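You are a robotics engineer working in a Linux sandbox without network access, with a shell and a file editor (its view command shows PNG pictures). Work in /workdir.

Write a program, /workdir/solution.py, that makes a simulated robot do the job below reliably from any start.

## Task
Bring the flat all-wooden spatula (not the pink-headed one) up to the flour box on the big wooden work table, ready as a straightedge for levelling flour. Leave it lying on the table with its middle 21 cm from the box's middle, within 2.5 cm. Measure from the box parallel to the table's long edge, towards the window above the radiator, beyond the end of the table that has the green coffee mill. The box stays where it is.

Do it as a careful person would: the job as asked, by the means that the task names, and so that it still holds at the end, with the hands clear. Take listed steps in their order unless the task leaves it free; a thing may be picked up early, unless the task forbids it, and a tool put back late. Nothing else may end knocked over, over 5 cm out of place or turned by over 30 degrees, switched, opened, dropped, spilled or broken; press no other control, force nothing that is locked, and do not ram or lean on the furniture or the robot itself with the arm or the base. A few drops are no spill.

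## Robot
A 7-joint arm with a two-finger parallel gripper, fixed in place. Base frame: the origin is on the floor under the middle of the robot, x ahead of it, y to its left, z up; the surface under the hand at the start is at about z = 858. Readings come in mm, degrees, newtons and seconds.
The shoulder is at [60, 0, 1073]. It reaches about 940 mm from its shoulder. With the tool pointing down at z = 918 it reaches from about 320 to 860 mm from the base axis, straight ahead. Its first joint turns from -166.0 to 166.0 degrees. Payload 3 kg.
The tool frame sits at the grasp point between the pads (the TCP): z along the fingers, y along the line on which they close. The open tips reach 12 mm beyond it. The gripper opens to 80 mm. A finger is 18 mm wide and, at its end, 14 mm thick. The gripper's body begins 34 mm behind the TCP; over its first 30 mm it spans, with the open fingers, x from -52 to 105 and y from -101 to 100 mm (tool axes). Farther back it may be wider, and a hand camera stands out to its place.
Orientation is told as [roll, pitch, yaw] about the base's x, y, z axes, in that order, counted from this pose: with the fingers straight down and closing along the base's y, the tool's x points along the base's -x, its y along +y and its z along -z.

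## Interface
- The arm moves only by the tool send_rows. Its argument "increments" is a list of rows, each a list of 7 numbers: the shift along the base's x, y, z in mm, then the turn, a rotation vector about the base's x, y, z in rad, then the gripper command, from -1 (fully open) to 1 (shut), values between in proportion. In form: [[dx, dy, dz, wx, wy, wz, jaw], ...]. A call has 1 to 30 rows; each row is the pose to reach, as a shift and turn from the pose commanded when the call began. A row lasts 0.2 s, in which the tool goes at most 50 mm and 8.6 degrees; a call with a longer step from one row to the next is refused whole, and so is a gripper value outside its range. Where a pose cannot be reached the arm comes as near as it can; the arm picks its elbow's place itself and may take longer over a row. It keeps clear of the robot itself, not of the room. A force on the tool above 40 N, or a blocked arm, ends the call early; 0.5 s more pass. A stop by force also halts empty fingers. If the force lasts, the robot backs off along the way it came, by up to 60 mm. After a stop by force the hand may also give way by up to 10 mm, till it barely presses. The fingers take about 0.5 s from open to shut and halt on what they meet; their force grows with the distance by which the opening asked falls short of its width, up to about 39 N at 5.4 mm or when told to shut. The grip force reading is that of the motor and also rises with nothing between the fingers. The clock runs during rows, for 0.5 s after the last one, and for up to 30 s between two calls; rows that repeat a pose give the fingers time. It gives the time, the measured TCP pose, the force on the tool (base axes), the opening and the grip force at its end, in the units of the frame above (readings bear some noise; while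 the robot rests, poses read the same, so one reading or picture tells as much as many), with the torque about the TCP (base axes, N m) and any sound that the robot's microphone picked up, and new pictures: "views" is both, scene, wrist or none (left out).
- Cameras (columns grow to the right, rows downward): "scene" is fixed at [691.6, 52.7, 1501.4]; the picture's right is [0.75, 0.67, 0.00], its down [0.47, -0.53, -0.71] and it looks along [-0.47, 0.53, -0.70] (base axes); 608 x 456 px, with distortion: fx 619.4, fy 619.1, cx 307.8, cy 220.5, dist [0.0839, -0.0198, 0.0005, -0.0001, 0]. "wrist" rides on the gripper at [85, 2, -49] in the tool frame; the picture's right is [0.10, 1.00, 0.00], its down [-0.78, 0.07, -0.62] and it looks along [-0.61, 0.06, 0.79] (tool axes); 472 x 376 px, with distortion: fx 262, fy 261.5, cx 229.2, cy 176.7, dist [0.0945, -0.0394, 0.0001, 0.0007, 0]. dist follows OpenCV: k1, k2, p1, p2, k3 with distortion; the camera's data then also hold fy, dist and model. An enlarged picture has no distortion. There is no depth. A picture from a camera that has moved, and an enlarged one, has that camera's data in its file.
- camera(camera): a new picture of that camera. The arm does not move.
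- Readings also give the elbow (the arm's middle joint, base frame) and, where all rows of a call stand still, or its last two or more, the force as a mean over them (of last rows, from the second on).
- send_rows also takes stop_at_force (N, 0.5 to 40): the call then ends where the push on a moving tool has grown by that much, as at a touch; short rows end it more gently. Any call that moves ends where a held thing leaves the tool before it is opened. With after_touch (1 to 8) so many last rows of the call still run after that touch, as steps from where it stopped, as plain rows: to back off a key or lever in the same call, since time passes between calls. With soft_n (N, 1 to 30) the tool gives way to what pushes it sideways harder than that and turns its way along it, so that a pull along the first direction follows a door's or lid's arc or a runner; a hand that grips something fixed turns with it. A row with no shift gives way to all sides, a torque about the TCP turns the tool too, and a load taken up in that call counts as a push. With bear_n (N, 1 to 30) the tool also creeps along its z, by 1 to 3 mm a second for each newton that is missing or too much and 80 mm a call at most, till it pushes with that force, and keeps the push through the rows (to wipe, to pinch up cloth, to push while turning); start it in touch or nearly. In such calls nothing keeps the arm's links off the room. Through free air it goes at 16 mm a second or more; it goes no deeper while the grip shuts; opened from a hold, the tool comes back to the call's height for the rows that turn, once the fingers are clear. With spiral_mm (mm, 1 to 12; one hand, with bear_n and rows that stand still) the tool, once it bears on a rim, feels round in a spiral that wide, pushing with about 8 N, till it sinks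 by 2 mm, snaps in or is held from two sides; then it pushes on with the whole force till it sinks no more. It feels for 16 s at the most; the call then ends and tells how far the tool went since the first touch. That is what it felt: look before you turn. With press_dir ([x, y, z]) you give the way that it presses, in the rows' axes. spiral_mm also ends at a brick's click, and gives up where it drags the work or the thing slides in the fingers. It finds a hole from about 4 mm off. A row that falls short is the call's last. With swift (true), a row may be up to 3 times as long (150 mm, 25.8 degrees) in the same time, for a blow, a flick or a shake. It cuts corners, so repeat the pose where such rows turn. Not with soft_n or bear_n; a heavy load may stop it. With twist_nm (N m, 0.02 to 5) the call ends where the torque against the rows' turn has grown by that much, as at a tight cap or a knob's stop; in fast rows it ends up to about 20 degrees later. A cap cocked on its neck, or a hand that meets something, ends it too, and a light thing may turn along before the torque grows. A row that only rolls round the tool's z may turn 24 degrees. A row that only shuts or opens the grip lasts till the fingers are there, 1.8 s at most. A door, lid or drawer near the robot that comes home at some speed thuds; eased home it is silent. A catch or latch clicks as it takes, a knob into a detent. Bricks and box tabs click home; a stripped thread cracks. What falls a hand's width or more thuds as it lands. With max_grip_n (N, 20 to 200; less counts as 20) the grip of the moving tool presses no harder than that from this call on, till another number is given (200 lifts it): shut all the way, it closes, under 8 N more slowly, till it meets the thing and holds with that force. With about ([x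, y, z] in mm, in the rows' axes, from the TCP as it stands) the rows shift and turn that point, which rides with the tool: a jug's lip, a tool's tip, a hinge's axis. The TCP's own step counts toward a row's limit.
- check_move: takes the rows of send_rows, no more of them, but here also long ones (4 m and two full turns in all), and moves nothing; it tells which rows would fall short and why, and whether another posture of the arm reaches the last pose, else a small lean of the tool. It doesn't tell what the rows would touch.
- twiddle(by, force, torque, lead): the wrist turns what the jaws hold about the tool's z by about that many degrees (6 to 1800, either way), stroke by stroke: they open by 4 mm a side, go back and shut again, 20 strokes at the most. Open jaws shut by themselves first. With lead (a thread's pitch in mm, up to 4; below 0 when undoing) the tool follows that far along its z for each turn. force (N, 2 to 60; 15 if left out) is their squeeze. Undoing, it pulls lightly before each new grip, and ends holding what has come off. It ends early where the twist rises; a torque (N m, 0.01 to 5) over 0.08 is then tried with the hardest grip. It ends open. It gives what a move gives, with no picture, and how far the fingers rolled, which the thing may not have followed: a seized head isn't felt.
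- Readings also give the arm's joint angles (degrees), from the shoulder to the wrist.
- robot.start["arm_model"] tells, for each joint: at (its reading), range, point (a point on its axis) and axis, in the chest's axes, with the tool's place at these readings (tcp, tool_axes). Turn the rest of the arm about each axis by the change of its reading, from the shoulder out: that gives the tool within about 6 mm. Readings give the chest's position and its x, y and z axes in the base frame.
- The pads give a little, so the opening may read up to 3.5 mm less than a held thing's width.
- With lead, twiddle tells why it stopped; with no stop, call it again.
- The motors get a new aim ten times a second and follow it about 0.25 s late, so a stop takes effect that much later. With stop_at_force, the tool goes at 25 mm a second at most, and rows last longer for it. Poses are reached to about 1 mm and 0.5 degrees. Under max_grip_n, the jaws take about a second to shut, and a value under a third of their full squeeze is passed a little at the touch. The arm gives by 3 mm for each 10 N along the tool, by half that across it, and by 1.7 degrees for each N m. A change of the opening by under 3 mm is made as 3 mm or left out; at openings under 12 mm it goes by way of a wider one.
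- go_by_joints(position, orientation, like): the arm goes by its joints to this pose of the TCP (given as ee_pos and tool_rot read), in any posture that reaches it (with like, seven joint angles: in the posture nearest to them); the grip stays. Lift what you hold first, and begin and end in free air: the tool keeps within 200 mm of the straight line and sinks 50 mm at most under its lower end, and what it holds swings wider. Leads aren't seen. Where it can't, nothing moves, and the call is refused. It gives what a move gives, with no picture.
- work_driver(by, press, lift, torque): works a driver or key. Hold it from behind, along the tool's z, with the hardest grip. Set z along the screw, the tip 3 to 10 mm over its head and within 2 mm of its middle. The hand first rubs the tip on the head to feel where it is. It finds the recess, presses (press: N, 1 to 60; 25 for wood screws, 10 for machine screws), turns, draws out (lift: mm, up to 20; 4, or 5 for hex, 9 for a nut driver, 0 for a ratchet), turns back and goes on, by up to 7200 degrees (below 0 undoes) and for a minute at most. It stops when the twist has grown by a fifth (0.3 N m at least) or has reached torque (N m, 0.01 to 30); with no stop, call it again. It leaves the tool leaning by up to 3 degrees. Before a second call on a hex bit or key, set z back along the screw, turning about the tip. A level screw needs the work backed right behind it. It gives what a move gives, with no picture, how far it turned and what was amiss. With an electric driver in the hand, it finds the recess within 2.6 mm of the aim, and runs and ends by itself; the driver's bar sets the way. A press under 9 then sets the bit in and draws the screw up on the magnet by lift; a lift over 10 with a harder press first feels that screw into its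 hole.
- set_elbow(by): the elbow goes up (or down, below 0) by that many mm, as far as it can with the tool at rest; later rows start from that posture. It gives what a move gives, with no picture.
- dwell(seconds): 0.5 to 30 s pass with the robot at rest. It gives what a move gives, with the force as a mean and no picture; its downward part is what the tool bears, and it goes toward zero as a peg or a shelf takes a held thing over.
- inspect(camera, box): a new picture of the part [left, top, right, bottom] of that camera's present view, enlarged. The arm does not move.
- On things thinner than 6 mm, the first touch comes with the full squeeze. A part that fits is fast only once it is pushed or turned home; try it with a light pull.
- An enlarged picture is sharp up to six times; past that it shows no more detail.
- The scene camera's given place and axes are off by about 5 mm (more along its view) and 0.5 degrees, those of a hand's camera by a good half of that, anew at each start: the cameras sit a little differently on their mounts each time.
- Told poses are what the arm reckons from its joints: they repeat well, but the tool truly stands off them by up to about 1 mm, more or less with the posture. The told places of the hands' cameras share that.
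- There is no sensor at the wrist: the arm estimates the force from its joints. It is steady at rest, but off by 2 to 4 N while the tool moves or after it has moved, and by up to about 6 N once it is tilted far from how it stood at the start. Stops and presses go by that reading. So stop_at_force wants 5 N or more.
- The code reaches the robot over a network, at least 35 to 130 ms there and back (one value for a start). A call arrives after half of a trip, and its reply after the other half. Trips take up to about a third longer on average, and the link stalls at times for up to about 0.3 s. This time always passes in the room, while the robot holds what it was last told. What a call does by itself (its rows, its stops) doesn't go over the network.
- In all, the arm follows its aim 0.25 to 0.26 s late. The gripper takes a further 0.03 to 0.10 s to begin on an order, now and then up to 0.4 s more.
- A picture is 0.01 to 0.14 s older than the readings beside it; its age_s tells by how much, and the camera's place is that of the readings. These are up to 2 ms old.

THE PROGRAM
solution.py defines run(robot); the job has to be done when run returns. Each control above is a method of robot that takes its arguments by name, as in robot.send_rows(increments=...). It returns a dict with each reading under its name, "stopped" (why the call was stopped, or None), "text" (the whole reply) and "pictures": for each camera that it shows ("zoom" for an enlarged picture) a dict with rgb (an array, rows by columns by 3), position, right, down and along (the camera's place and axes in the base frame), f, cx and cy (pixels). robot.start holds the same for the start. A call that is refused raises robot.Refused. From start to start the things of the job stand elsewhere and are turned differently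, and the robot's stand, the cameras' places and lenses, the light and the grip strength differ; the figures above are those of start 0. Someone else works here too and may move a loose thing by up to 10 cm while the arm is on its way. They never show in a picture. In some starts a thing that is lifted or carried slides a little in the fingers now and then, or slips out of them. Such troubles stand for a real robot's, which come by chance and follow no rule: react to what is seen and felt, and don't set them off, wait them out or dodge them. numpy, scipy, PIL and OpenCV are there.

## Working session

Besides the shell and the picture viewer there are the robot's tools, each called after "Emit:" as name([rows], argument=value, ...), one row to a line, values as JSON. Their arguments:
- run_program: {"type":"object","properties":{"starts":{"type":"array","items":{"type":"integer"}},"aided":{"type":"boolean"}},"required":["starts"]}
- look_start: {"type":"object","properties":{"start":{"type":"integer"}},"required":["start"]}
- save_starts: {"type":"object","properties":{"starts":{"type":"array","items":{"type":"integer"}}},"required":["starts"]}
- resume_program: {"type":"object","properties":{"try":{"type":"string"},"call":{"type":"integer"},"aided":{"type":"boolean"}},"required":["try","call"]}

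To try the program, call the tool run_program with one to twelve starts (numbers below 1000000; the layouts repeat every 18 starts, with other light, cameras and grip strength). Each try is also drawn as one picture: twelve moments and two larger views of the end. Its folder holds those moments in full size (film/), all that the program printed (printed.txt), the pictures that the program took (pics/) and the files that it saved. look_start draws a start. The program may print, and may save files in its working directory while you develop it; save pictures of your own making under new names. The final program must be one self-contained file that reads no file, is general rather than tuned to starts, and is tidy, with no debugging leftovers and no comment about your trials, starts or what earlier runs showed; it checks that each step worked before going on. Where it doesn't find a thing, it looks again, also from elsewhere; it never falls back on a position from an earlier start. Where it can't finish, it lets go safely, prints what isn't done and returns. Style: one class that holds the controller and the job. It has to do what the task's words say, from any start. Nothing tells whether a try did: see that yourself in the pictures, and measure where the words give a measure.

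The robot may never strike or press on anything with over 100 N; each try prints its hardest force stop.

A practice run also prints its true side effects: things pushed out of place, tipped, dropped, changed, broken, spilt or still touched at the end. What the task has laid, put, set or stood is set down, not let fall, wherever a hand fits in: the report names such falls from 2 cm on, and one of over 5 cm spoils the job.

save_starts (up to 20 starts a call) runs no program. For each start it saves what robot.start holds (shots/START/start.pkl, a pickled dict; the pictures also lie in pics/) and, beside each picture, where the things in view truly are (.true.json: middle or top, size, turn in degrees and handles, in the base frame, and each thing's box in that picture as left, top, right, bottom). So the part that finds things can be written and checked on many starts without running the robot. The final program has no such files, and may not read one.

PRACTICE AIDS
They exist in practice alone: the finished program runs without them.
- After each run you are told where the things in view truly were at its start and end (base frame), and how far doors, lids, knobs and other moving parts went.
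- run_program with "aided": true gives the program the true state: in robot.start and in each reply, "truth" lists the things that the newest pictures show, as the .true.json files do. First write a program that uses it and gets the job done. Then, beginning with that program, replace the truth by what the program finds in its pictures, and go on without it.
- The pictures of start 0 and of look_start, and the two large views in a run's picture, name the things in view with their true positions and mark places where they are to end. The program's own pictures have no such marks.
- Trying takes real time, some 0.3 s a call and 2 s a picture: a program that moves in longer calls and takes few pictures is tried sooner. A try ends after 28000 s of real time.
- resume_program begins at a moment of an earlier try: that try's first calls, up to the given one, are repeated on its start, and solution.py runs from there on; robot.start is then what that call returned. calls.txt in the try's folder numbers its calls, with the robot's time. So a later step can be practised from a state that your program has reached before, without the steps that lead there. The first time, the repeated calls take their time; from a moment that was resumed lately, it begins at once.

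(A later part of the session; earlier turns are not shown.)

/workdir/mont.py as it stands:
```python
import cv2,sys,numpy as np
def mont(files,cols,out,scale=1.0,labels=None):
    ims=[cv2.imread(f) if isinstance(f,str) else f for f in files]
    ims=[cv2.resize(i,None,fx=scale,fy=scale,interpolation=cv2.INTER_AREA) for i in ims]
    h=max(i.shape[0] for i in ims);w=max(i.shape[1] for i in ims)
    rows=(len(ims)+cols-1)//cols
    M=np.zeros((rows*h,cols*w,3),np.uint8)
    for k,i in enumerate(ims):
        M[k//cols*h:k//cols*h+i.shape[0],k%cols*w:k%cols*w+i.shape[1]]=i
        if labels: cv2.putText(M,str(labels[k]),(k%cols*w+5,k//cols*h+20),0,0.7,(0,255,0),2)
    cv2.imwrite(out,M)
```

Emit:
run_program(starts=[0], aided=true)

```text
start 0: the program ran to its end; ended at 30 s after 18 calls; force stops 0; side effects: none; picture: runs/002_start0/film.png
truly, at the start (base frame, mm): wooden spatula middle [322.0, 462.0, 864.0], turned 80.0 degrees; work table top [780.0, 639.0, 858.0], turned 97.0 degrees; timer dial middle [553.0, 233.0, 909.0], turned to 0.0 degrees (shut 0.0, open 330.0); wind-up timer middle [553.0, 233.0, 878.0], turned -76.0 degrees; flour box middle [507.0, 781.0, 948.0], turned 97.0 degrees
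truly, at the end (base frame, mm): wooden spatula middle [323.0, 462.0, 864.0], turned 80.0 degrees; flour box middle [507.0, 781.0, 948.0], turned 97.0 degrees
truly, parts that move: timer dial turns from 0 (shut) to 330 (open) degrees: 0 at the start, 0 to 0 on the way, 0 at the end
[0.1, 0.0, 80.2] | ft_force: [-0.5, -0.7, 0.3] | moment: [0.12, -0.15, 0.03] | opening: 10.1 | grip_force: 38.8 | joint angles: [77.9, 16.2, -17.1, 131.2, 8.7, 33.6, -26.0] | elbow: [118.1, 155.0, 1354.0] | joints allow a turn about the tool's z of: [180.0, -230.0] | chest position: [0.1, 0.0, 1073.1] | chest axes: [[1.0, 0.0, 0.0], [0.0, 1.0, 0.0], [0.0, 0.0, 
move [322. 461. 907.] 80.0 0 -> time_s: 23.8 | ee_pos: [322.0, 461.3, 907.5] | tool_rot: [0.1, 0.0, 80.2] | ft_force: [0.2, -0.2, -0.6] | moment: [0.06, -0.12, -0.07] | opening: 10.1 | grip_force: 39.0 | joint angles: [78.3, 11.7, -17.7, 130.9, 5.9, 38.1, -24.0] | elbow: [113.1, 132.9, 1366.9] | joints allow a turn about the tool's z of: [170.0, -190.0] | chest position: [0.1, 0.0, 1073.1] | chest axes: [[1.0, 0.0, 0.0], [0.0, 1.0, 0.0], [0.0, 0.0,
[{'name': 'wooden spatula', 'centre': [322.0, 462.0, 900.0], 'size': [297.0, 57.0, 11.0], 'yaw': 80.0, 'tilt': 0, 'foot_top_z': [894.0, 905.0], 'handles': [[312.0, 402.0, 900.0]]}, {'name': 'flour box', 'centre': [507.0, 781.0, 948.0], 'size': [90.0, 70.0, 180.0], 'yaw': 97.0, 'tilt': 0, 'foot_top_z': [858.0, 1038.0]}]
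move [322. 461. 862.] 80.0 0 -> time_s: 27.4 | ee_pos: [322.5, 461.3, 871.9] | tool_rot: [0.1, 0.1, 79.7] | ft_force: [0.4, 0.8, 1.0] | moment: [-0.04, 0.01, 0.12] | opening: 10.1 | grip_force: 38.8 | joint angles: [76.9, 16.2, -16.2, 131.2, 8.2, 33.6, -25.1] | elbow: [119.0, 154.9, 1354.1] | joints allow a turn about the tool's z of: [180.0, -230.0] | chest position: [0.1, 0.0, 1073.1] | chest axes: [[1.0, 0.0, 0.0], [0.0, 1.0, 0.0], [0.0, 0.0, 1.
move [322. 461. 872.] 80.0 0 -> time_s: 28.2 | ee_pos: [322.6, 461.2, 871.7] | tool_rot: [-0.4, 0.0, 80.0] | ft_force: [0.3, 0.7, 0.1] | moment: [-0.09, -0.01, 0.1] | opening: 40.1 | grip_force: 0.0 | joint angles: [77.2, 16.1, -16.3, 131.4, 7.5, 33.2, -24.8] | elbow: [119.1, 155.0, 1355.2] | joints allow a turn about the tool's z of: [180.0, -230.0] | chest position: [0.2, 0.0, 1073.1] | chest axes: [[1.0, 0.0, -0.0001], [0.0, 1.0, 0.0], [0.0001, 
move [ 322.  461. 1022.] 80.0 0 -> time_s: 29.6 | ee_pos: [322.7, 461.3, 1021.7] | tool_rot: [0.2, -0.1, 80.1] | ft_force: [-0.5, 0.0, -0.9] | moment: [0.02, -0.02, -0.04] | opening: 40.1 | grip_force: 0.1 | joint angles: [76.6, 0.3, -16.4, 125.9, 0.4, 53.8, -20.0] | elbow: [100.9, 72.9, 1388.9] | joints allow a turn about the tool's z of: [130.0, -180.0] | chest position: [0.2, 0.1, 1073.1] | chest axes: [[1.0, 0.0, -0.0001], [0.0, 1.0, -0.0001], [0.
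```

```bash
cd /workdir/runs/002_start0; ls . pics; cat calls.txt | cut -c1-150; cut -c1-260 printed.txt | sed -n 2,18p; grep dict_keys printed.txt | cut -c1-1200
```

```text
.:
calls.txt
film
film.png
pics
printed.txt
solution.py

pics:
000_scene.json
000_scene.png
000_wrist.json
000_wrist.png
001_wrist.json
001_wrist.png
002_scene.json
002_scene.png
002_wrist.json
002_wrist.png
003_zoom.json
003_zoom.png
004_wrist.json
004_wrist.png
005_wrist.json
005_wrist.png
006_scene.json
006_scene.png
006_wrist.json
006_wrist.png
007_zoom.json
007_zoom.png
008_scene.json
008_scene.png
008_wrist.json
008_wrist.png
009_zoom.json
009_zoom.png
010_scene.json
010_scene.png
010_wrist.json
010_wrist.png
011_scene.json
011_scene.png
011_wrist.json
011_wrist.png
012_scene.json
012_scene.png
012_wrist.json
012_wrist.png
014_scene.json
014_scene.png
014_wrist.json
014_wrist.png
015_scene.json
015_scene.png
015_wrist.json
015_wrist.png
016_scene.json
016_scene.png
016_wrist.json
016_wrist.png
018_scene.json
018_scene.png
018_wrist.json
018_wrist.png
1 1.0 s send_rows
2 3.0 s send_rows
3 3.1 s inspect
4 6.1 s send_rows
5 7.9 s send_rows
6 9.4 s send_rows
7 9.5 s inspect
8 12.7 s send_rows
9 12.8 s inspect
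10 16.0 s send_rows
11 17.2 s send_rows
12 20.3 s send_rows
13 21.1 s send_rows
14 22.4 s send_rows
15 23.8 s send_rows
16 27.4 s send_rows
17 28.2 s send_rows
18 29.6 s send_rows
move [ 287.  440. 1200.] 0 0 -> time_s: 1.0 | ee_pos: [287.3, 440.0, 1199.9] | tool_rot: [0.0, 0.0, -0.1] | ft_force: [0.2, 0.1, -1.3] | moment: [0.05, 0.03, -0.03] | opening: 79.9 | grip_force: 0.1 | joint angles: [60.5, -12.1, 2.0, 113.1, 0.4, 79.0, 62.4] | 
move [ 287.  440. 1200.] -45 -25 -> time_s: 3.0 | ee_pos: [287.5, 440.1, 1200.8] | tool_rot: [0.2, -24.8, -44.9] | ft_force: [0.0, 0.8, 0.7] | moment: [0.02, 0.06, -0.05] | opening: 79.9 | grip_force: 0.0 | joint angles: [57.2, -6.3, 13.7, 106.9, -20.8, 90.3, 
dict_keys(['stopped', 'text', '2.02 times; it has an f, cx and cy of its own', 'truth', 'pictures']) 2.02 times; it has an f, cx and cy of its own {'position': array([ 218.9,  509.8, 1208.1]), 'right': array([ 0.6366,  0.7704, -0.035 ]), 'down': array([ 0.3713
move [ 287.  440. 1200.] 45 -25 -> time_s: 6.1 | ee_pos: [287.3, 439.4, 1199.3] | tool_rot: [-0.3, -25.3, 45.2] | ft_force: [-0.3, 0.7, 1.6] | moment: [0.0, 0.07, 0.14] | opening: 79.9 | grip_force: 0.0 | joint angles: [70.7, -25.2, -5.1, 133.2, -14.6, 49.1, 2
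move [ 287.  440. 1200.] 80.0 0 -> time_s: 7.9 | ee_pos: [286.9, 439.8, 1200.1] | tool_rot: [0.0, 0.1, 80.0] | ft_force: [-1.1, 0.3, 0.5] | moment: [0.0, -0.05, 0.03] | opening: 79.9 | grip_force: 0.1 | joint angles: [79.6, -12.5, -15.1, 113.0, -3.3, 79.2, -14
move [ 331.  511. 1084.] 80.0 25 -> time_s: 9.4 | ee_pos: [330.8, 511.1, 1083.2] | tool_rot: [0.1, 24.9, 80.0] | ft_force: [-0.4, -0.1, 0.0] | moment: [0.04, 0.01, 0.05] | opening: 79.9 | grip_force: 0.1 | joint angles: [76.4, 21.5, -14.5, 85.9, -2.3, 97.0, -1
move [ 372.  462. 1084.] -10.0 30 -> time_s: 12.7 | ee_pos: [372.1, 462.2, 1084.4] | tool_rot: [-0.3, 29.8, -10.3] | ft_force: [-0.6, 0.7, -1.0] | moment: [-0.11, 0.16, 0.11] | opening: 79.9 | grip_force: 0.0 | joint angles: [71.5, 11.7, -26.3, 102.5, 29.1, 86
move [ 322.  462. 1014.] 80.0 0 -> time_s: 16.0 | ee_pos: [321.9, 462.8, 1014.6] | tool_rot: [-0.3, 0.3, 80.3] | ft_force: [-0.1, 0.5, 0.2] | moment: [0.04, -0.08, 0.14] | opening: 79.9 | grip_force: 0.0 | joint angles: [75.5, 1.1, -14.9, 126.0, -0.1, 53.2, -1
move [322. 462. 899.] 80.0 0 -> time_s: 17.2 | ee_pos: [322.2, 461.8, 898.8] | tool_rot: [0.2, 0.0, 79.7] | ft_force: [-0.2, 1.1, 0.1] | moment: [-0.06, 0.02, 0.03] | opening: 79.9 | grip_force: 0.1 | joint angles: [79.2, 12.9, -18.6, 131.0, 7.0, 37.1, -24.3] 
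move [322. 462. 859.] 80.0 0 -> time_s: 20.3 | ee_pos: [322.5, 461.4, 870.6] | tool_rot: [0.1, 0.0, 79.7] | ft_force: [-0.3, -0.9, 2.1] | moment: [0.07, -0.12, 0.1] | opening: 79.9 | grip_force: 0.1 | joint angles: [78.0, 16.4, -17.1, 131.2, 8.9, 33.4, -25.6] 
move [322. 461. 873.] 80.0 0 -> time_s: 21.1 | ee_pos: [322.3, 461.3, 872.0] | tool_rot: [0.1, 0.0, 80.2] | ft_force: [-0.4, -0.6, 0.4] | moment: [0.1, -0.14, 0.04] | opening: 79.9 | grip_force: 0.1 | joint angles: [77.9, 16.2, -17.1, 131.2, 8.7, 33.6, -26.0] 
move [322. 461. 872.] 80.0 0 -> time_s: 22.4 | ee_pos: [322.4, 461.3, 872.0] | tool_rot: [0.1, 0.0, 80.2] | ft_force: [-0.5, -0.7, 0.3] | moment: [0.12, -0.15, 0.03] | opening: 10.1 | grip_force: 38.8 | joint angles: [77.9, 16.2, -17.1, 131.2, 8.7, 33.6, -26.0
move [322. 461. 907.] 80.0 0 -> time_s: 23.8 | ee_pos: [322.0, 461.3, 907.5] | tool_rot: [0.1, 0.0, 80.2] | ft_force: [0.2, -0.2, -0.6] | moment: [0.06, -0.12, -0.07] | opening: 10.1 | grip_force: 39.0 | joint angles: [78.3, 11.7, -17.7, 130.9, 5.9, 38.1, -24.
[{'name': 'wooden spatula', 'centre': [322.0, 462.0, 900.0], 'size': [297.0, 57.0, 11.0], 'yaw': 80.0, 'tilt': 0, 'foot_top_z': [894.0, 905.0], 'handles': [[312.0, 402.0, 900.0]]}, {'name': 'flour box', 'centre': [507.0, 781.0, 948.0], 'size': [90.0, 70.0, 180
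move [322. 461. 862.] 80.0 0 -> time_s: 27.4 | ee_pos: [322.5, 461.3, 871.9] | tool_rot: [0.1, 0.1, 79.7] | ft_force: [0.4, 0.8, 1.0] | moment: [-0.04, 0.01, 0.12] | opening: 10.1 | grip_force: 38.8 | joint angles: [76.9, 16.2, -16.2, 131.2, 8.2, 33.6, -25.1] 
move [322. 461. 872.] 80.0 0 -> time_s: 28.2 | ee_pos: [322.6, 461.2, 871.7] | tool_rot: [-0.4, 0.0, 80.0] | ft_force: [0.3, 0.7, 0.1] | moment: [-0.09, -0.01, 0.1] | opening: 40.1 | grip_force: 0.0 | joint angles: [77.2, 16.1, -16.3, 131.4, 7.5, 33.2, -24.8] 
move [ 322.  461. 1022.] 80.0 0 -> time_s: 29.6 | ee_pos: [322.7, 461.3, 1021.7] | tool_rot: [0.2, -0.1, 80.1] | ft_force: [-0.5, 0.0, -0.9] | moment: [0.02, -0.02, -0.04] | opening: 40.1 | grip_force: 0.1 | joint angles: [76.6, 0.3, -16.4, 125.9, 0.4, 53.8, -
dict_keys(['stopped', 'text', '2.02 times; it has an f, cx and cy of its own', 'truth', 'pictures']) 2.02 times; it has an f, cx and cy of its own {'position': array([ 218.9,  509.8, 1208.1]), 'right': array([ 0.6366,  0.7704, -0.035 ]), 'down': array([ 0.3713, -0.2664,  0.8895]), 'along': array([ 0.676 , -0.5792, -0.4557]), 'f': 530.1, 'cx': 222.9, 'cy': 232.7, 'age_s': 0.048, 'rgb': (376, 472, 3)}
```

View /workdir/runs/002_start0/film.png

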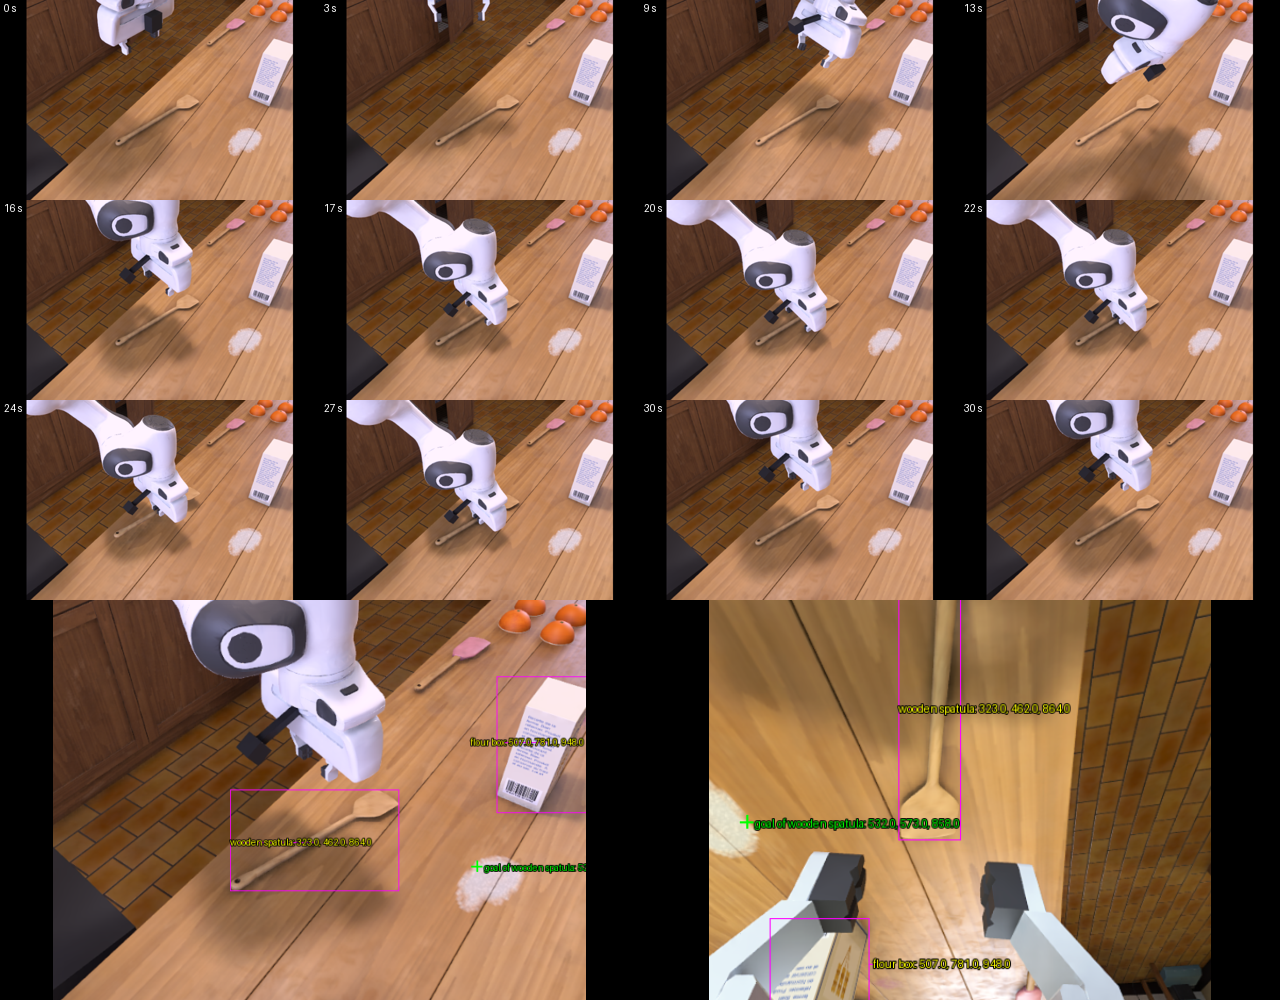

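```bash
cd /workdir; python3 -c "
from mont import *
n='002_wrist 003_zoom 004_wrist 006_wrist 008_wrist 009_zoom 012_wrist 014_wrist 015_wrist'.split()
mont([f'runs/002_start0/pics/{k}.png' for k in n],3,'pics/m.png',1,n)"
```

```text
(no output)
```

View /workdir/pics/m.png

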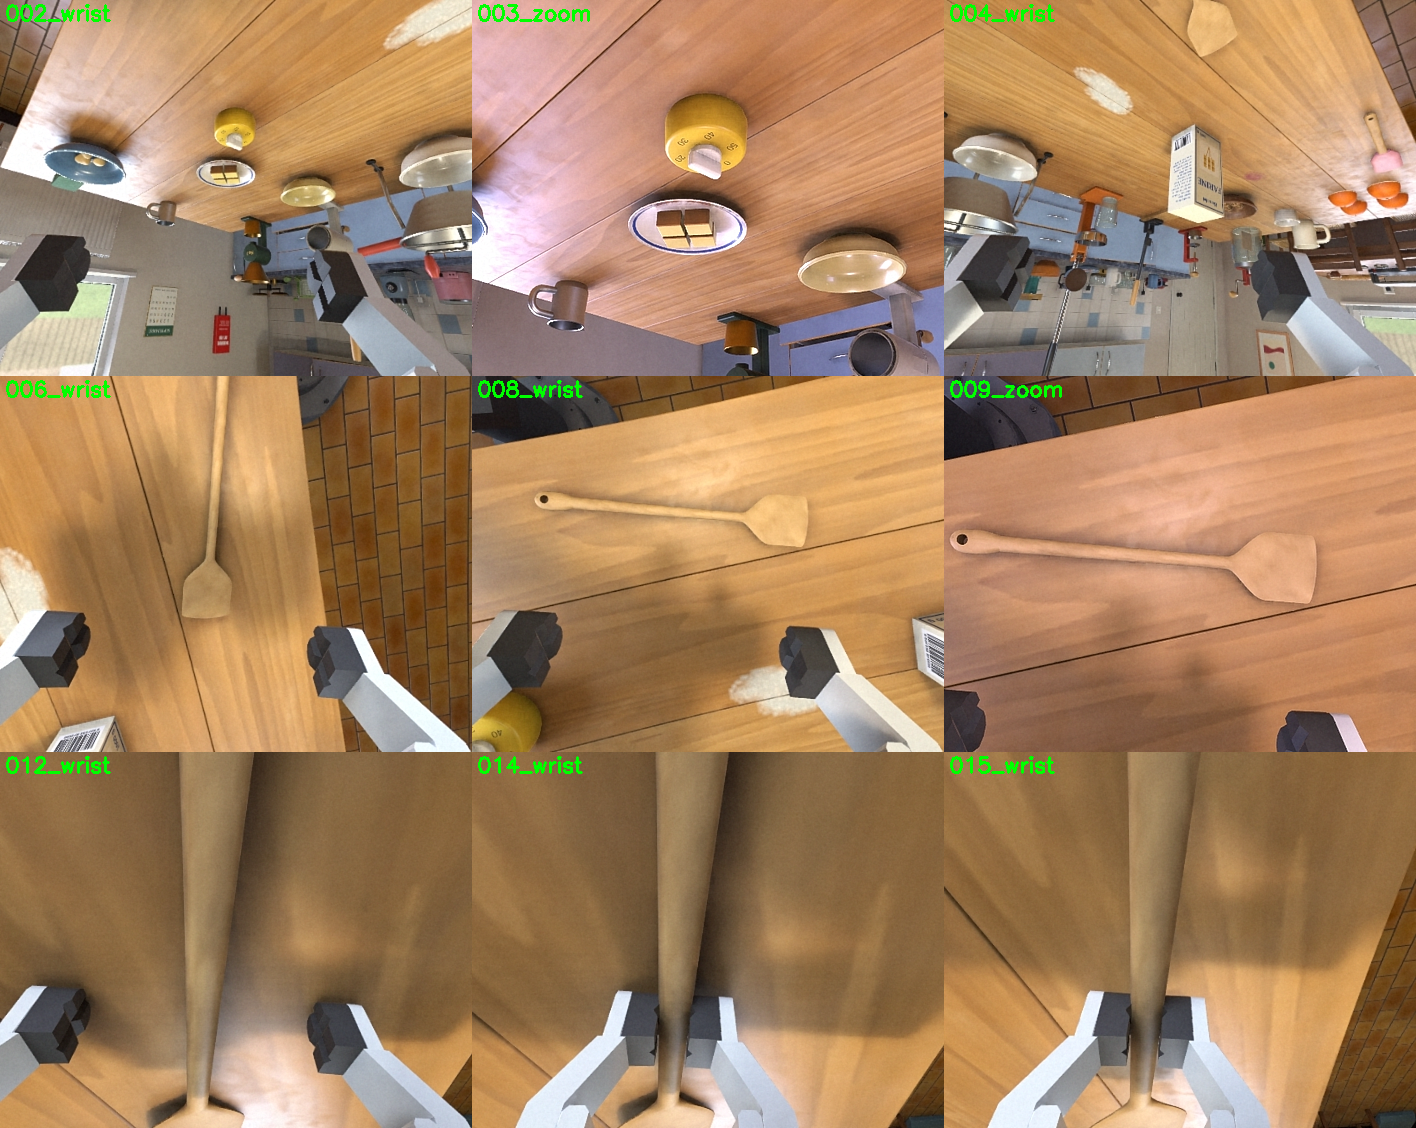

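```bash
cd /workdir; cat > dev.py <<'E'
import json,cv2,numpy as np
def load(stem):
    d=json.load(open(stem+'.json'))
    d['rgb']=cv2.imread(stem+'.png')[:,:,::-1].copy()
    return d
def proj(p,X):
    X=np.asarray(X,float)-p['position']
    z=X@np.array(p['along']);x=X@np.array(p['right'])/z;y=X@np.array(p['down'])/z
    k=p.get('dist',[0]*5);r=x*x+y*y;g=1+k[0]*r+k[1]*r*r
    u=x*g+2*k[2]*x*y+k[3]*(r+2*x*x);v=y*g+k[2]*(r+2*y*y)+2*k[3]*x*y
    return (u*p['f']+p['cx']).astype('f4'),(v*p.get('fy',p['f'])+p['cy']).astype('f4')
E
python3 -c "
from dev import *
out=[]
for st,c,yaw in (('runs/002_start0/pics/009_zoom',[322,462,864],80),('shots/0/pics/000_wrist',[322,462,864],80),('shots/8/pics/000_scene',[359,408,872],74)):
    p=load(st);a=np.radians(yaw);u=np.array([np.cos(a),np.sin(a),0]);v=np.array([-u[1],u[0],0])
    S,T=np.meshgrid(np.arange(-165,165,.2),np.arange(42,-42,-.2))
    im=cv2.remap(p['rgb'],*proj(p,c+S[...,None]*u+T[...,None]*v),cv2.INTER_CUBIC)[:,:,::-1].copy()
    for s in range(-160,165,10):
        for t in range(-40,41,10): cv2.circle(im,(int((s+165)*5),int((42-t)*5)),2 if (s%50==0 or t==0) else 1,(255,0,0),-1)
        if s%50==0: cv2.putText(im,str(s),(int((s+165)*5),22),0,.5,(0,0,0),1)
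    out.append(im)
cv2.imwrite('pics/m.png',np.vstack(out))"
```

```text
(no output)
```

View /workdir/pics/m.png

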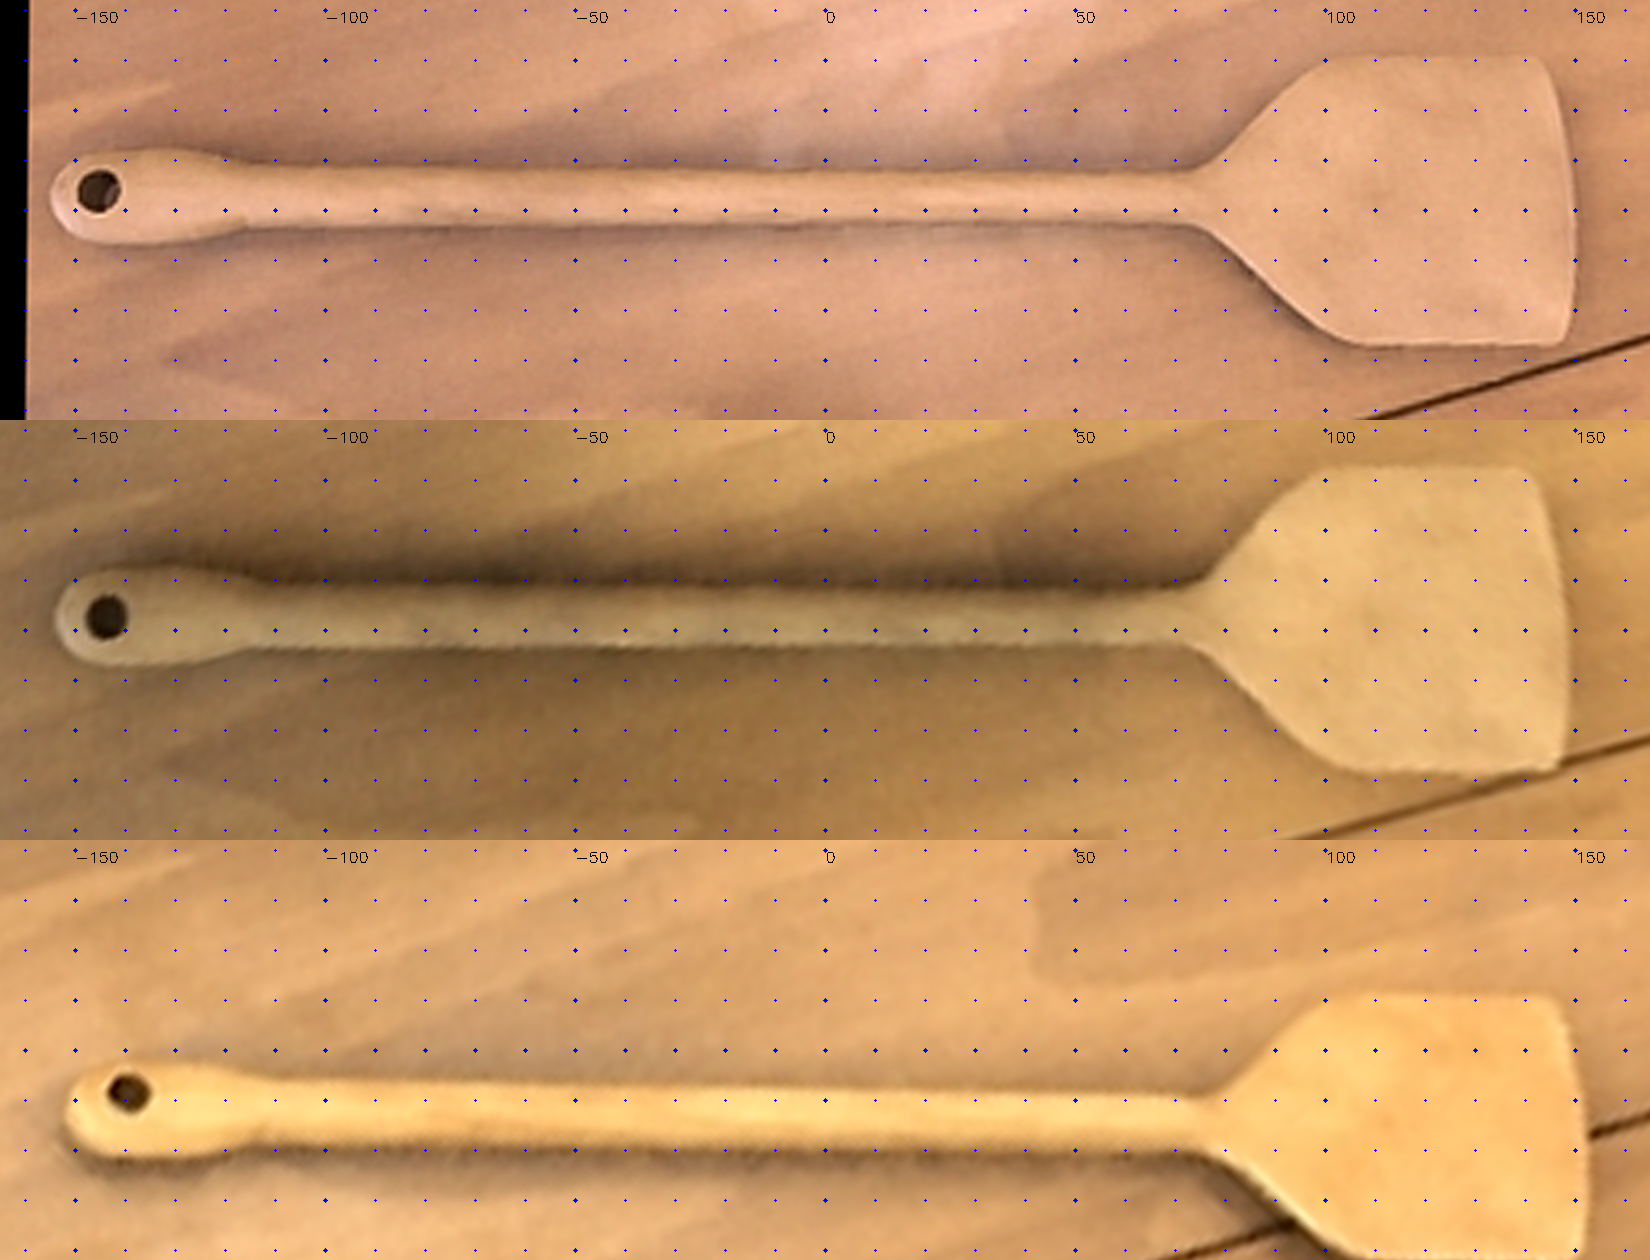

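Emit:
save_starts(starts=[18,19,20,21,22,23,24,25,26,27,28,29,30,31,32,33,34,35])

```text
shots/18: start.pkl, pics/000_scene.true.json, pics/000_wrist.true.json
shots/19: start.pkl, pics/000_scene.true.json, pics/000_wrist.true.json
shots/20: start.pkl, pics/000_scene.true.json, pics/000_wrist.true.json
shots/21: start.pkl, pics/000_scene.true.json, pics/000_wrist.true.json
shots/22: start.pkl, pics/000_scene.true.json, pics/000_wrist.true.json
shots/23: start.pkl, pics/000_scene.true.json, pics/000_wrist.true.json
shots/24: start.pkl, pics/000_scene.true.json, pics/000_wrist.true.json
shots/25: start.pkl, pics/000_scene.true.json, pics/000_wrist.true.json
shots/26: start.pkl, pics/000_scene.true.json, pics/000_wrist.true.json
shots/27: start.pkl, pics/000_scene.true.json, pics/000_wrist.true.json
shots/28: start.pkl, pics/000_scene.true.json, pics/000_wrist.true.json
shots/29: start.pkl, pics/000_scene.true.json, pics/000_wrist.true.json
shots/30: start.pkl, pics/000_scene.true.json, pics/000_wrist.true.json
shots/31: start.pkl, pics/000_scene.true.json, pics/000_wrist.true.json
shots/32: start.pkl, pics/000_scene.true.json, pics/000_wrist.true.json
shots/33: start.pkl, pics/000_scene.true.json, pics/000_wrist.true.json
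shots/34: start.pkl, pics/000_scene.true.json, pics/000_wrist.true.json
shots/35: start.pkl, pics/000_scene.true.json, pics/000_wrist.true.json
```

```bash
cd /workdir; cat > per.py <<'E'
from types import SimpleNamespace
import itertools
import cv2
import numpy as np
from scipy import ndimage
from scipy.spatial.transform import Rotation

SPATULA_OUTLINE = np.array([
    (-153, 0), (-151, -5.5), (-145, -8.7), (-135, -9.3), (-116, -6.3), (72, -5.2), (77, -6.5),
    (99, -25.5), (106, -28.5), (146, -28.5), (148, -26), (149.5, -10), (148, 10), (145, 26),
    (142, 28.5), (103, 28.5), (97, 26), (77, 6.5), (72, 5.2), (-116, 6.3), (-135, 9.3),
    (-145, 8.7), (-151, 5.5), (-153, 0)])
HOLE = -144.0
BOX_SIZE = np.array([90.0, 70.0, 180.0])
DOWN = np.diag([-1.0, 1.0, -1.0])

class P:
    def __init__(self):
        self.table_z = 858.0

    @staticmethod
    def heading(degrees):
        a = np.radians(degrees)
        return np.stack([np.cos(a), np.sin(a)], -1)

    @staticmethod
    def placed(poses, points):
        """Points of a thing's own frame in the base frame, for each pose (x, y, yaw, z)."""
        poses = np.asarray(poses, float)[..., None, :]
        c, s = np.cos(np.radians(poses[..., 2])), np.sin(np.radians(poses[..., 2]))
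        x, y, z = np.asarray(points, float).T
        return np.stack([poses[..., 0] + c * x - s * y, poses[..., 1] + s * x + c * y, poses[..., 3] + z], -1)

    @staticmethod
    def project(view, points):
        x, y, z = np.moveaxis((points - view.position) @ view.axes.T, -1, 0)
        x, y = x / np.maximum(z, 1.0), y / np.maximum(z, 1.0)
        k1, k2, p1, p2, k3 = view.dist
        r2 = np.minimum(x * x + y * y, 2.5)
        gain = 1 + r2 * (k1 + r2 * (k2 + r2 * k3))
        u = x * gain + 2 * p1 * x * y + p2 * (r2 + 2 * x * x)
        v = y * gain + 2 * p2 * x * y + p1 * (r2 + 2 * y * y)
        return np.stack([u, v], -1) * view.focal + view.centre

    def sample(self, view, layer, points):
        uv = self.project(view, points)
        return ndimage.map_coordinates(layer, [uv[..., 1], uv[..., 0]], order=1, cval=np.nan)

    def on_plane(self, view, pixels, z):
        matrix = np.array([[view.focal[0], 0, view.centre[0]], [0, view.focal[1], view.centre[1]], [0, 0, 1]])
        flat = cv2.undistortPoints(np.asarray(pixels, float).reshape(-1, 1, 2), matrix, view.dist)[:, 0]
        rays = np.c_[flat, np.ones(len(flat))] @ view.axes
        return view.position + rays * ((z - view.position[2]) / np.minimum(rays[:, 2:], -1e-3))

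    def grid(self, middle, half, step, height=0.0):
        ticks = np.arange(-half, half + step / 2, step)
        x, y = np.meshgrid(middle[0] + ticks, middle[1] + ticks, indexing="ij")
        return np.stack([x, y, np.full_like(x, self.table_z + height)], -1)

    def make_view(self, picture, state=None):
        view = SimpleNamespace(
            position=np.array(picture["position"], float),
            axes=np.array([picture["right"], picture["down"], picture["along"]], float),
            focal=np.array([picture["f"], picture.get("fy", picture["f"])]),
            centre=np.array([picture["cx"], picture["cy"]]),
            dist=np.array(picture.get("dist", np.zeros(5)), float), rgb=picture["rgb"])
        log = np.log(cv2.GaussianBlur(picture["rgb"].astype(np.float32), (0, 0), 0.7) + 8)
        if state is not None:
            log[self.hand_mask(view, state, log.shape[:2])] = np.nan
        points = self.grid((0., 0.), 900, 15).reshape(-1, 3)
        points = points[np.abs(np.hypot(*points[:, :2].T) - 620) < 280]
        colours = np.stack([self.sample(view, log[..., k], points) for k in range(3)], -1)
        colours = colours[np.isfinite(colours[:, 0])]
        colours = colours[colours[:, 0] > np.percentile(colours[:, 0], 90) - 0.4]
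        view.wood = np.median(colours, 0)
        red, green, blue = np.moveaxis(log - view.wood, -1, 0)
        view.light, view.pale, view.green = red, blue - red, green - 0.6 * red - 0.4 * blue
        view.tone = (red + green) / 2 - 0.8 * np.maximum(view.pale - 0.25, 0)
        return view

    def hand_mask(self, view, state, shape):
        axes = Rotation.from_euler("xyz", state["tool_rot"], degrees=True).as_matrix() @ DOWN
        gap = state["opening"] / 2
        blocks = [((-14, 14), (side * (gap - 5), side * (gap + 19 + 0.35 * (12 - z))), (z - 5, z + 5))
                  for side in (-1, 1) for z in range(12, -40, -8)]
        blocks += [((-52, 32), (y, y + 25), (-40, -30)) for y in range(-100, 100, 25)]
        mask = np.zeros(shape, np.uint8)
        for block in blocks:
            corners = np.array(list(itertools.product(*block))) @ axes.T + state["ee_pos"]
            cv2.fillConvexPoly(mask, cv2.convexHull(self.project(view, corners).astype(np.int32)), 1)
        return mask > 0

    def grain(self, views):
        angles = np.arange(0, 180, 0.5)
        power = np.zeros(len(angles))
        points = self.grid((0., 0.), 900, 2.5)
        for view in views:
            light = self.sample(view, view.light, points)
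            wood = (np.abs(self.sample(view, view.pale, points)) < 0.3) & (light > -0.45)
            wood = ndimage.binary_erosion(ndimage.binary_closing(wood, iterations=2), iterations=5)
            light = np.nan_to_num(light)
            detail = np.clip(light - cv2.GaussianBlur(light, (0, 0), 2), -0.1, 0.1)[wood]
            xy = points[wood][:, :2]
            for k, across in enumerate(self.heading(angles + 90)):
                power[k] += np.sum(np.bincount(((xy @ across + 1300) / 2.5).astype(int), detail) ** 2)
        return angles[np.argmax(power)], power.max() / np.median(power), power

    def spatula_edges(self, view, poses, span):
        run = np.r_[0, np.cumsum(np.hypot(*np.diff(SPATULA_OUTLINE, axis=0).T))]
        ticks = np.linspace(0, run[-1], 121)
        ring = np.stack([np.interp(ticks, run, c) for c in SPATULA_OUTLINE.T] + [np.full(121, 6.0)], -1)
        points, step = (ring[1:] + ring[:-1]) / 2, np.diff(ring, axis=0)
        outward = np.cross(step / np.linalg.norm(step, axis=1, keepdims=True), [0, 0, 1])
        reach = span * max(1.3, np.linalg.norm(poses[0, [0, 1, 3]] - view.position) / view.focal[0])
        inside, outside = (self.sample(view, view.tone, self.placed(poses, points + d * outward)) for d in (-min(reach, 4.5), reach))
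        edge = np.nan_to_num(np.tanh((inside - outside) / 0.08))
        blade, left = points[:, 0] > 72, points[:, 1] > 0
        return np.stack([edge[:, part].mean(1) for part in (~blade & left, ~blade & ~left, blade & left, blade & ~left)], -1)

    def spatula_score(self, view, poses, span=1.0):
        parts = self.spatula_edges(view, poses, span)
        return 0.7 * parts.mean(1) + 0.3 * parts.min(1)

    @staticmethod
    def climb(score, pose, steps, rounds=4):
        moves = np.array(list(itertools.product(*[(0, -s, s) if s else (0,) for s in steps])), float)
        for _ in range(rounds):
            for _ in range(12):
                scores = score(pose + moves)
                best = int(np.argmax(scores))
                pose = pose + moves[best]
                if best == 0:
                    break
            moves /= 2
        return scores[best], pose

    def find_spatula(self, view):
        light = np.nan_to_num(view.light)
        dark = cv2.morphologyEx(light, cv2.MORPH_BLACKHAT, cv2.getStructuringElement(cv2.MORPH_ELLIPSE, (15, 15)))
        dark = cv2.GaussianBlur(dark, (0, 0), 1.2)
        rows, cols = np.nonzero((dark == ndimage.maximum_filter(dark, 9)) & (dark > 0.1) & (cv2.blur(light, (21, 21)) > -0.8))
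        if not len(rows):
            return []
        order = np.argsort(-dark[rows, cols])
        holes = self.on_plane(view, np.c_[cols, rows][order], self.table_z + 9)
        yaws = np.arange(0, 360, 1.5)
        guesses = []
        for hole in holes[np.hypot(*holes[:, :2].T) < 1100][:120]:
            poses = np.c_[hole[:2] - HOLE * self.heading(yaws), yaws, np.full(len(yaws), self.table_z)]
            scores = self.spatula_score(view, poses, 2.0)
            guesses.append((scores.max(), poses[np.argmax(scores)]))
        fits = []
        for _, pose in sorted(guesses, key=lambda g: -g[0])[:6]:
            _, pose = self.climb(lambda p: self.spatula_score(view, p, 2.0), pose, (4, 4, 1.5, 0), 2)
            fits.append(self.climb(lambda p: self.spatula_score(view, p), pose, (2, 2, 0.8, 0), 3))
        return sorted(fits, key=lambda g: -g[0])
E
cat > t1.py <<'E'
from per import *
import pickle,json,sys,time
def truth(i):
    T={}
    for c in ('scene','wrist'):
        for t in json.load(open(f'shots/{i}/pics/000_{c}.true.json'))['things']: T[t['name']]=t
    return T
for i in range(36):
    d=pickle.load(open(f'shots/{i}/start.pkl','rb'));T=truth(i);p=P();t0=time.time()
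    s=T['wooden spatula']
    vs=[p.make_view(d['pictures']['scene']),p.make_view(d['pictures']['wrist'],d)]
    g=p.grain(vs);ty=(T.get('work table') or T.get('flour box') or {}).get('yaw');t1=time.time()
    o=f'{i} grain {g[0]} ({g[1]:.1f}) true {ty} |'
    p.table_z=s['foot_top_z'][0]
    for v in vs:
        f=p.find_spatula(v)
        good=[x for x in f if np.hypot(*(x[1][:2]-s['centre'][:2]))<25 and abs((x[1][2]-s['yaw']+180)%360-180)<5]
        bad=[x[0] for x in f if not any(x is y for y in good)]
        o+=(f' ok {good[0][0]:.2f} e{np.hypot(*(good[0][1][:2]-s["centre"][:2])):.0f}' if good else ' miss      ')+f' bad {max(bad+[0]):.2f} |'
    print(o,f'{t1-t0:.1f} {time.time()-t1:.1f}s', s['centre'][:2] if i>=18 else '')
E
python3 t1.py
```

```text
0 grain 96.5 (53.6) true 97.0 | ok 0.75 e7 bad 0.32 | ok 0.88 e3 bad 0.35 | 0.4 1.1s 
1 grain 87.5 (38.3) true 88.0 | ok 0.85 e11 bad 0.46 | ok 0.94 e5 bad 0.44 | 0.3 1.0s 
2 grain 142.0 (68.7) true 142.0 | ok 0.87 e9 bad 0.51 | miss       bad 0.28 | 0.3 1.0s 
3 grain 85.0 (18.6) true None | ok 0.65 e10 bad 0.36 | ok 0.70 e13 bad 0.29 | 0.3 0.8s 
4 grain 84.0 (12.0) true 84.0 | ok 0.65 e12 bad 0.31 | miss       bad 0.19 | 0.3 0.9s 
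5 grain 96.0 (66.9) true 96.0 | ok 0.89 e11 bad 0.36 | ok 0.65 e6 bad 0.44 | 0.3 1.0s 
6 grain 90.5 (48.6) true 91.0 | ok 0.80 e10 bad 0.43 | miss       bad 0.28 | 0.3 1.0s 
7 grain 175.0 (5.1) true 175.0 | ok 0.63 e13 bad 0.36 | miss       bad 0.19 | 0.3 1.0s 
8 grain 91.0 (30.0) true 91.0 | ok 0.90 e14 bad 0.31 | ok 0.59 e6 bad 0.43 | 0.3 1.3s 
9 grain 84.0 (14.2) true None | ok 0.63 e15 bad 0.50 | miss       bad 0.48 | 0.3 1.1s 
10 grain 94.5 (48.0) true 94.0 | ok 0.89 e8 bad 0.27 | ok 0.73 e5 bad 0.35 | 0.3 1.0s 
11 grain 96.5 (34.7) true 96.0 | ok 0.96 e15 bad 0.39 | ok 0.69 e11 bad 0.42 | 0.3 0.9s 
12 grain 91.5 (62.3) true 92.0 | ok 0.83 e9 bad 0.61 | ok 0.77 e3 bad 0.32 | 0.3 1.0s 
13 grain 83.0 (6.7) true 83.0 | ok 0.56 e4 bad 0.46 | miss       bad 0.22 | 0.3 0.9s 
14 grain 92.0 (46.1) true None | ok 0.66 e6 bad 0.37 | ok 0.66 e9 bad 0.27 | 0.3 1.0s 
15 grain 87.5 (40.0) true 88.0 | ok 0.75 e14 bad 0.50 | miss       bad 0.35 | 0.3 1.0s 
16 grain 176.0 (30.5) true 176.0 | ok 0.76 e9 bad 0.58 | miss       bad 0.30 | 0.3 1.0s 
17 grain 89.0 (19.7) true 89.0 | ok 0.58 e9 bad 0.32 | miss       bad 0.32 | 0.3 0.9s 
18 grain 96.5 (32.8) true 97.0 | ok 0.74 e6 bad 0.49 | miss       bad 0.32 | 0.3 1.1s [322.0, 462.0]
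19 grain 87.5 (43.9) true 88.0 | ok 0.86 e8 bad 0.37 | miss       bad 0.45 | 0.3 1.2s [497.0, 128.0]
20 grain 142.0 (54.6) true 142.0 | ok 0.86 e4 bad 0.35 | miss       bad 0.36 | 0.3 0.9s [689.0, 214.0]
21 grain 85.0 (11.7) true None | ok 0.66 e3 bad 0.37 | miss       bad 0.44 | 0.3 1.0s [417.0, 380.0]
22 grain 84.0 (14.6) true 84.0 | ok 0.90 e10 bad 0.40 | miss       bad 0.36 | 0.3 0.9s [361.0, 537.0]
23 grain 96.0 (63.0) true 96.0 | ok 0.92 e9 bad 0.52 | ok 0.57 e12 bad 0.42 | 0.3 0.9s [516.0, 469.0]
24 grain 90.5 (37.4) true 91.0 | ok 0.69 e7 bad 0.39 | ok 0.91 e3 bad 0.36 | 0.3 0.9s [272.0, 486.0]
25 grain 176.0 (50.4) true 175.0 | ok 0.61 e3 bad 0.36 | ok 0.43 e3 bad 0.37 | 0.3 1.0s [252.0, 348.0]
26 grain 91.5 (16.2) true 91.0 | ok 0.82 e5 bad 0.56 | ok 0.76 e6 bad 0.30 | 0.4 1.0s [359.0, 408.0]
27 grain 83.5 (18.4) true 84.0 | ok 0.71 e14 bad 0.38 | ok 0.29 e2 bad 0.28 | 0.2 1.0s [418.0, 185.0]
28 grain 94.0 (37.8) true 94.0 | ok 0.83 e10 bad 0.57 | miss       bad 0.27 | 0.3 0.8s [290.0, 533.0]
29 grain 96.5 (10.8) true None | ok 0.68 e10 bad 0.37 | ok 0.35 e6 bad 0.32 | 0.3 1.0s [450.0, 460.0]
30 grain 92.0 (20.1) true 92.0 | miss       bad 0.38 | miss       bad 0.19 | 0.3 0.7s [297.0, 311.0]
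31 grain 82.0 (6.2) true 83.0 | ok 0.87 e5 bad 0.43 | miss       bad 0.40 | 0.2 0.9s [389.0, 135.0]
32 grain 91.5 (32.8) true 91.0 | ok 0.64 e17 bad 0.38 | ok 0.53 e11 bad 0.38 | 0.3 0.9s [566.0, 372.0]
33 grain 87.5 (23.3) true 88.0 | ok 0.71 e13 bad 0.60 | miss       bad 0.21 | 0.3 0.8s [376.0, 621.0]
34 grain 176.5 (22.8) true None | ok 0.80 e19 bad 0.53 | ok 0.82 e4 bad 0.30 | 0.3 1.0s [425.0, 362.0]
35 grain 89.5 (11.6) true 89.0 | ok 0.66 e12 bad 0.55 | miss       bad 0.47 | 0.3 1.0s [507.0, 645.0]
```

```bash
cd /workdir; cp per.py solution.py; cat >> solution.py <<'E'

import pickle
class C(P):
    def __init__(s,robot):
        P.__init__(s); s.r=robot; s.last=robot.start; s.T={}; s.log=[]; s.yaw=0; s.pitch=0; s.jaw=-1; s.note('start')
    def note(s,tag):
        for t in s.last.get('truth',[]):
            o=s.T.get(t['name'])
            if o and 'centre' in t and np.linalg.norm(np.subtract(o['centre'],t['centre']))>4: print('  moved',tag,t['name'],o['centre'],o.get('yaw'),'->',t['centre'],t.get('yaw'),t.get('tilt'),'tcp',s.last['ee_pos'],s.last['opening'])
            s.T[t['name']]=t
        if s.last.get('pictures'): s.log.append((tag,dict(s.last),dict(s.T)))
    def move(s,p,yaw,pitch=0,views='none',step=40,turn=7.5,tag='',**k):
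        p0=np.array(s.last['ee_pos']); d=np.array(p)-p0
        n=int(max(1,np.ceil(np.linalg.norm(d)/step),np.ceil(np.hypot(yaw-s.yaw,pitch-s.pitch)/turn)))
        way=[(p0+d*t,Rotation.from_euler('xyz',[0,s.pitch+(pitch-s.pitch)*t,s.yaw+(yaw-s.yaw)*t],degrees=True)) for t in np.arange(1,n+1)/n]
        for i in range(0,n,22):
            p0=np.array(s.last['ee_pos']); r0=Rotation.from_euler('xyz',s.last['tool_rot'],degrees=True)
            rows=[[*(q-p0),*(r*r0.inv()).as_rotvec(),s.jaw] for q,r in way[i:i+22]]
            if views!='none' and i+22>=n: rows.append(rows[-1])
            s.last=s.r.send_rows(increments=rows,views=views if i+22>=n else 'none',**k)
            if s.last['stopped']: print('  stopped',tag,s.last['stopped'],s.last['ee_pos']); break
        s.yaw,s.pitch=yaw,pitch
        e=np.linalg.norm(np.array(s.last['ee_pos'])-p)
        if e>4 and not s.last['stopped']: print('  short',tag,e,s.last['text'])
        s.note(tag)
    def look(s,target,yaw,pitch,h,tag,views='wrist'):
        cam=np.r_[target[:2]-s.heading(yaw)*h*np.tan(np.radians(23-pitch)),s.table_z+h]
        R=Rotation.from_euler('xyz',[0,pitch,yaw],degrees=True).as_matrix()@DOWN
        s.move(cam-R@[88,0,-50],yaw,pitch,views,tag=tag)
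def run(robot):
    c=C(robot); d=robot.start
    g=c.grain([c.make_view(d['pictures']['scene']),c.make_view(d['pictures']['wrist'],d)])[0]
    n=g-90 if g>30 else g+90
    for b,pitches in ((40,(-20,-40)),(0,(-15,)),(-40,(-40,))):
        for pitch in pitches: c.move(np.r_[430*c.heading(n+b),1200],n+b,pitch,'wrist',tag=f'sweep{b}_{pitch}')
    sp=lambda:(np.array(c.T['wooden spatula']['centre']),(c.T['wooden spatula']['yaw']-n+90)%360+n-90)
    ce,yaw=sp(); c.look(ce,yaw-90,0,380,'spA')
    if 'flour box' not in c.T: c.look(np.r_[750*c.heading(n+45)],n+45,-10,380,'extra')
    box=np.array(c.T['flour box']['centre']); goal=box[:2]-210*c.heading(n+90)
    c.look(goal,n+0.5*(np.degrees(np.arctan2(goal[1],goal[0]))-n),0,380,'goal')
    c.look(box,np.degrees(np.arctan2(box[1],box[0])),-12,400,'box')
    ce,yaw=sp(); c.look(ce,yaw,0,300,'spB')
    for k in range(2):
        ce,yaw=sp(); gp=ce+np.r_[10*c.heading(yaw),0]
        c.move(gp+[0,0,130],yaw,0,'wrist',tag='hover130')
        c.jaw=-0.1
        c.move(gp+[0,0,40],yaw,0,'wrist',tag='hover40',step=25)
        if np.linalg.norm(sp()[0]-ce)<4: break
    c.move(gp+[0,0,-8],yaw,step=3,stop_at_force=6,tag='touch')
    p=np.array(c.last['ee_pos'])+[0,0,1.5]; c.move(p,yaw); c.jaw=1; c.move(p,yaw,tag='shut'); print('opening',c.last['opening'],c.last['grip_force'])
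    c.move(p+[0,0,25],yaw,0,'both',step=8,tag='lift')
    box=np.array(c.T['flour box']['centre']); goal=box[:2]-210*c.heading(n+90)
    v=c.heading(n); mid=goal+v*min(-120,(p[:2]-goal)@v)
    c.move(np.r_[mid,p[2]+25],yaw,step=20,tag='carry1')
    c.move(np.r_[mid,p[2]+25],n,turn=6,tag='carry2')
    c.move(np.r_[goal+10*v,p[2]+25],n,0,'both',step=20,tag='carry3'); print('opening',c.last['opening'],c.last['grip_force'])
    c.move(np.r_[goal+10*v,p[2]-8],n,step=3,stop_at_force=6,tag='set')
    p=np.array(c.last['ee_pos']); c.jaw=0; c.move(p,n); c.move(p+[0,0,220],n); c.jaw=-1
    c.look(goal,n,0,380,'check','both')
    print('error',sp()[0][:2]-goal)
    pickle.dump(c.log,open('log.pkl','wb'))
E
```

```text
(no output)
```

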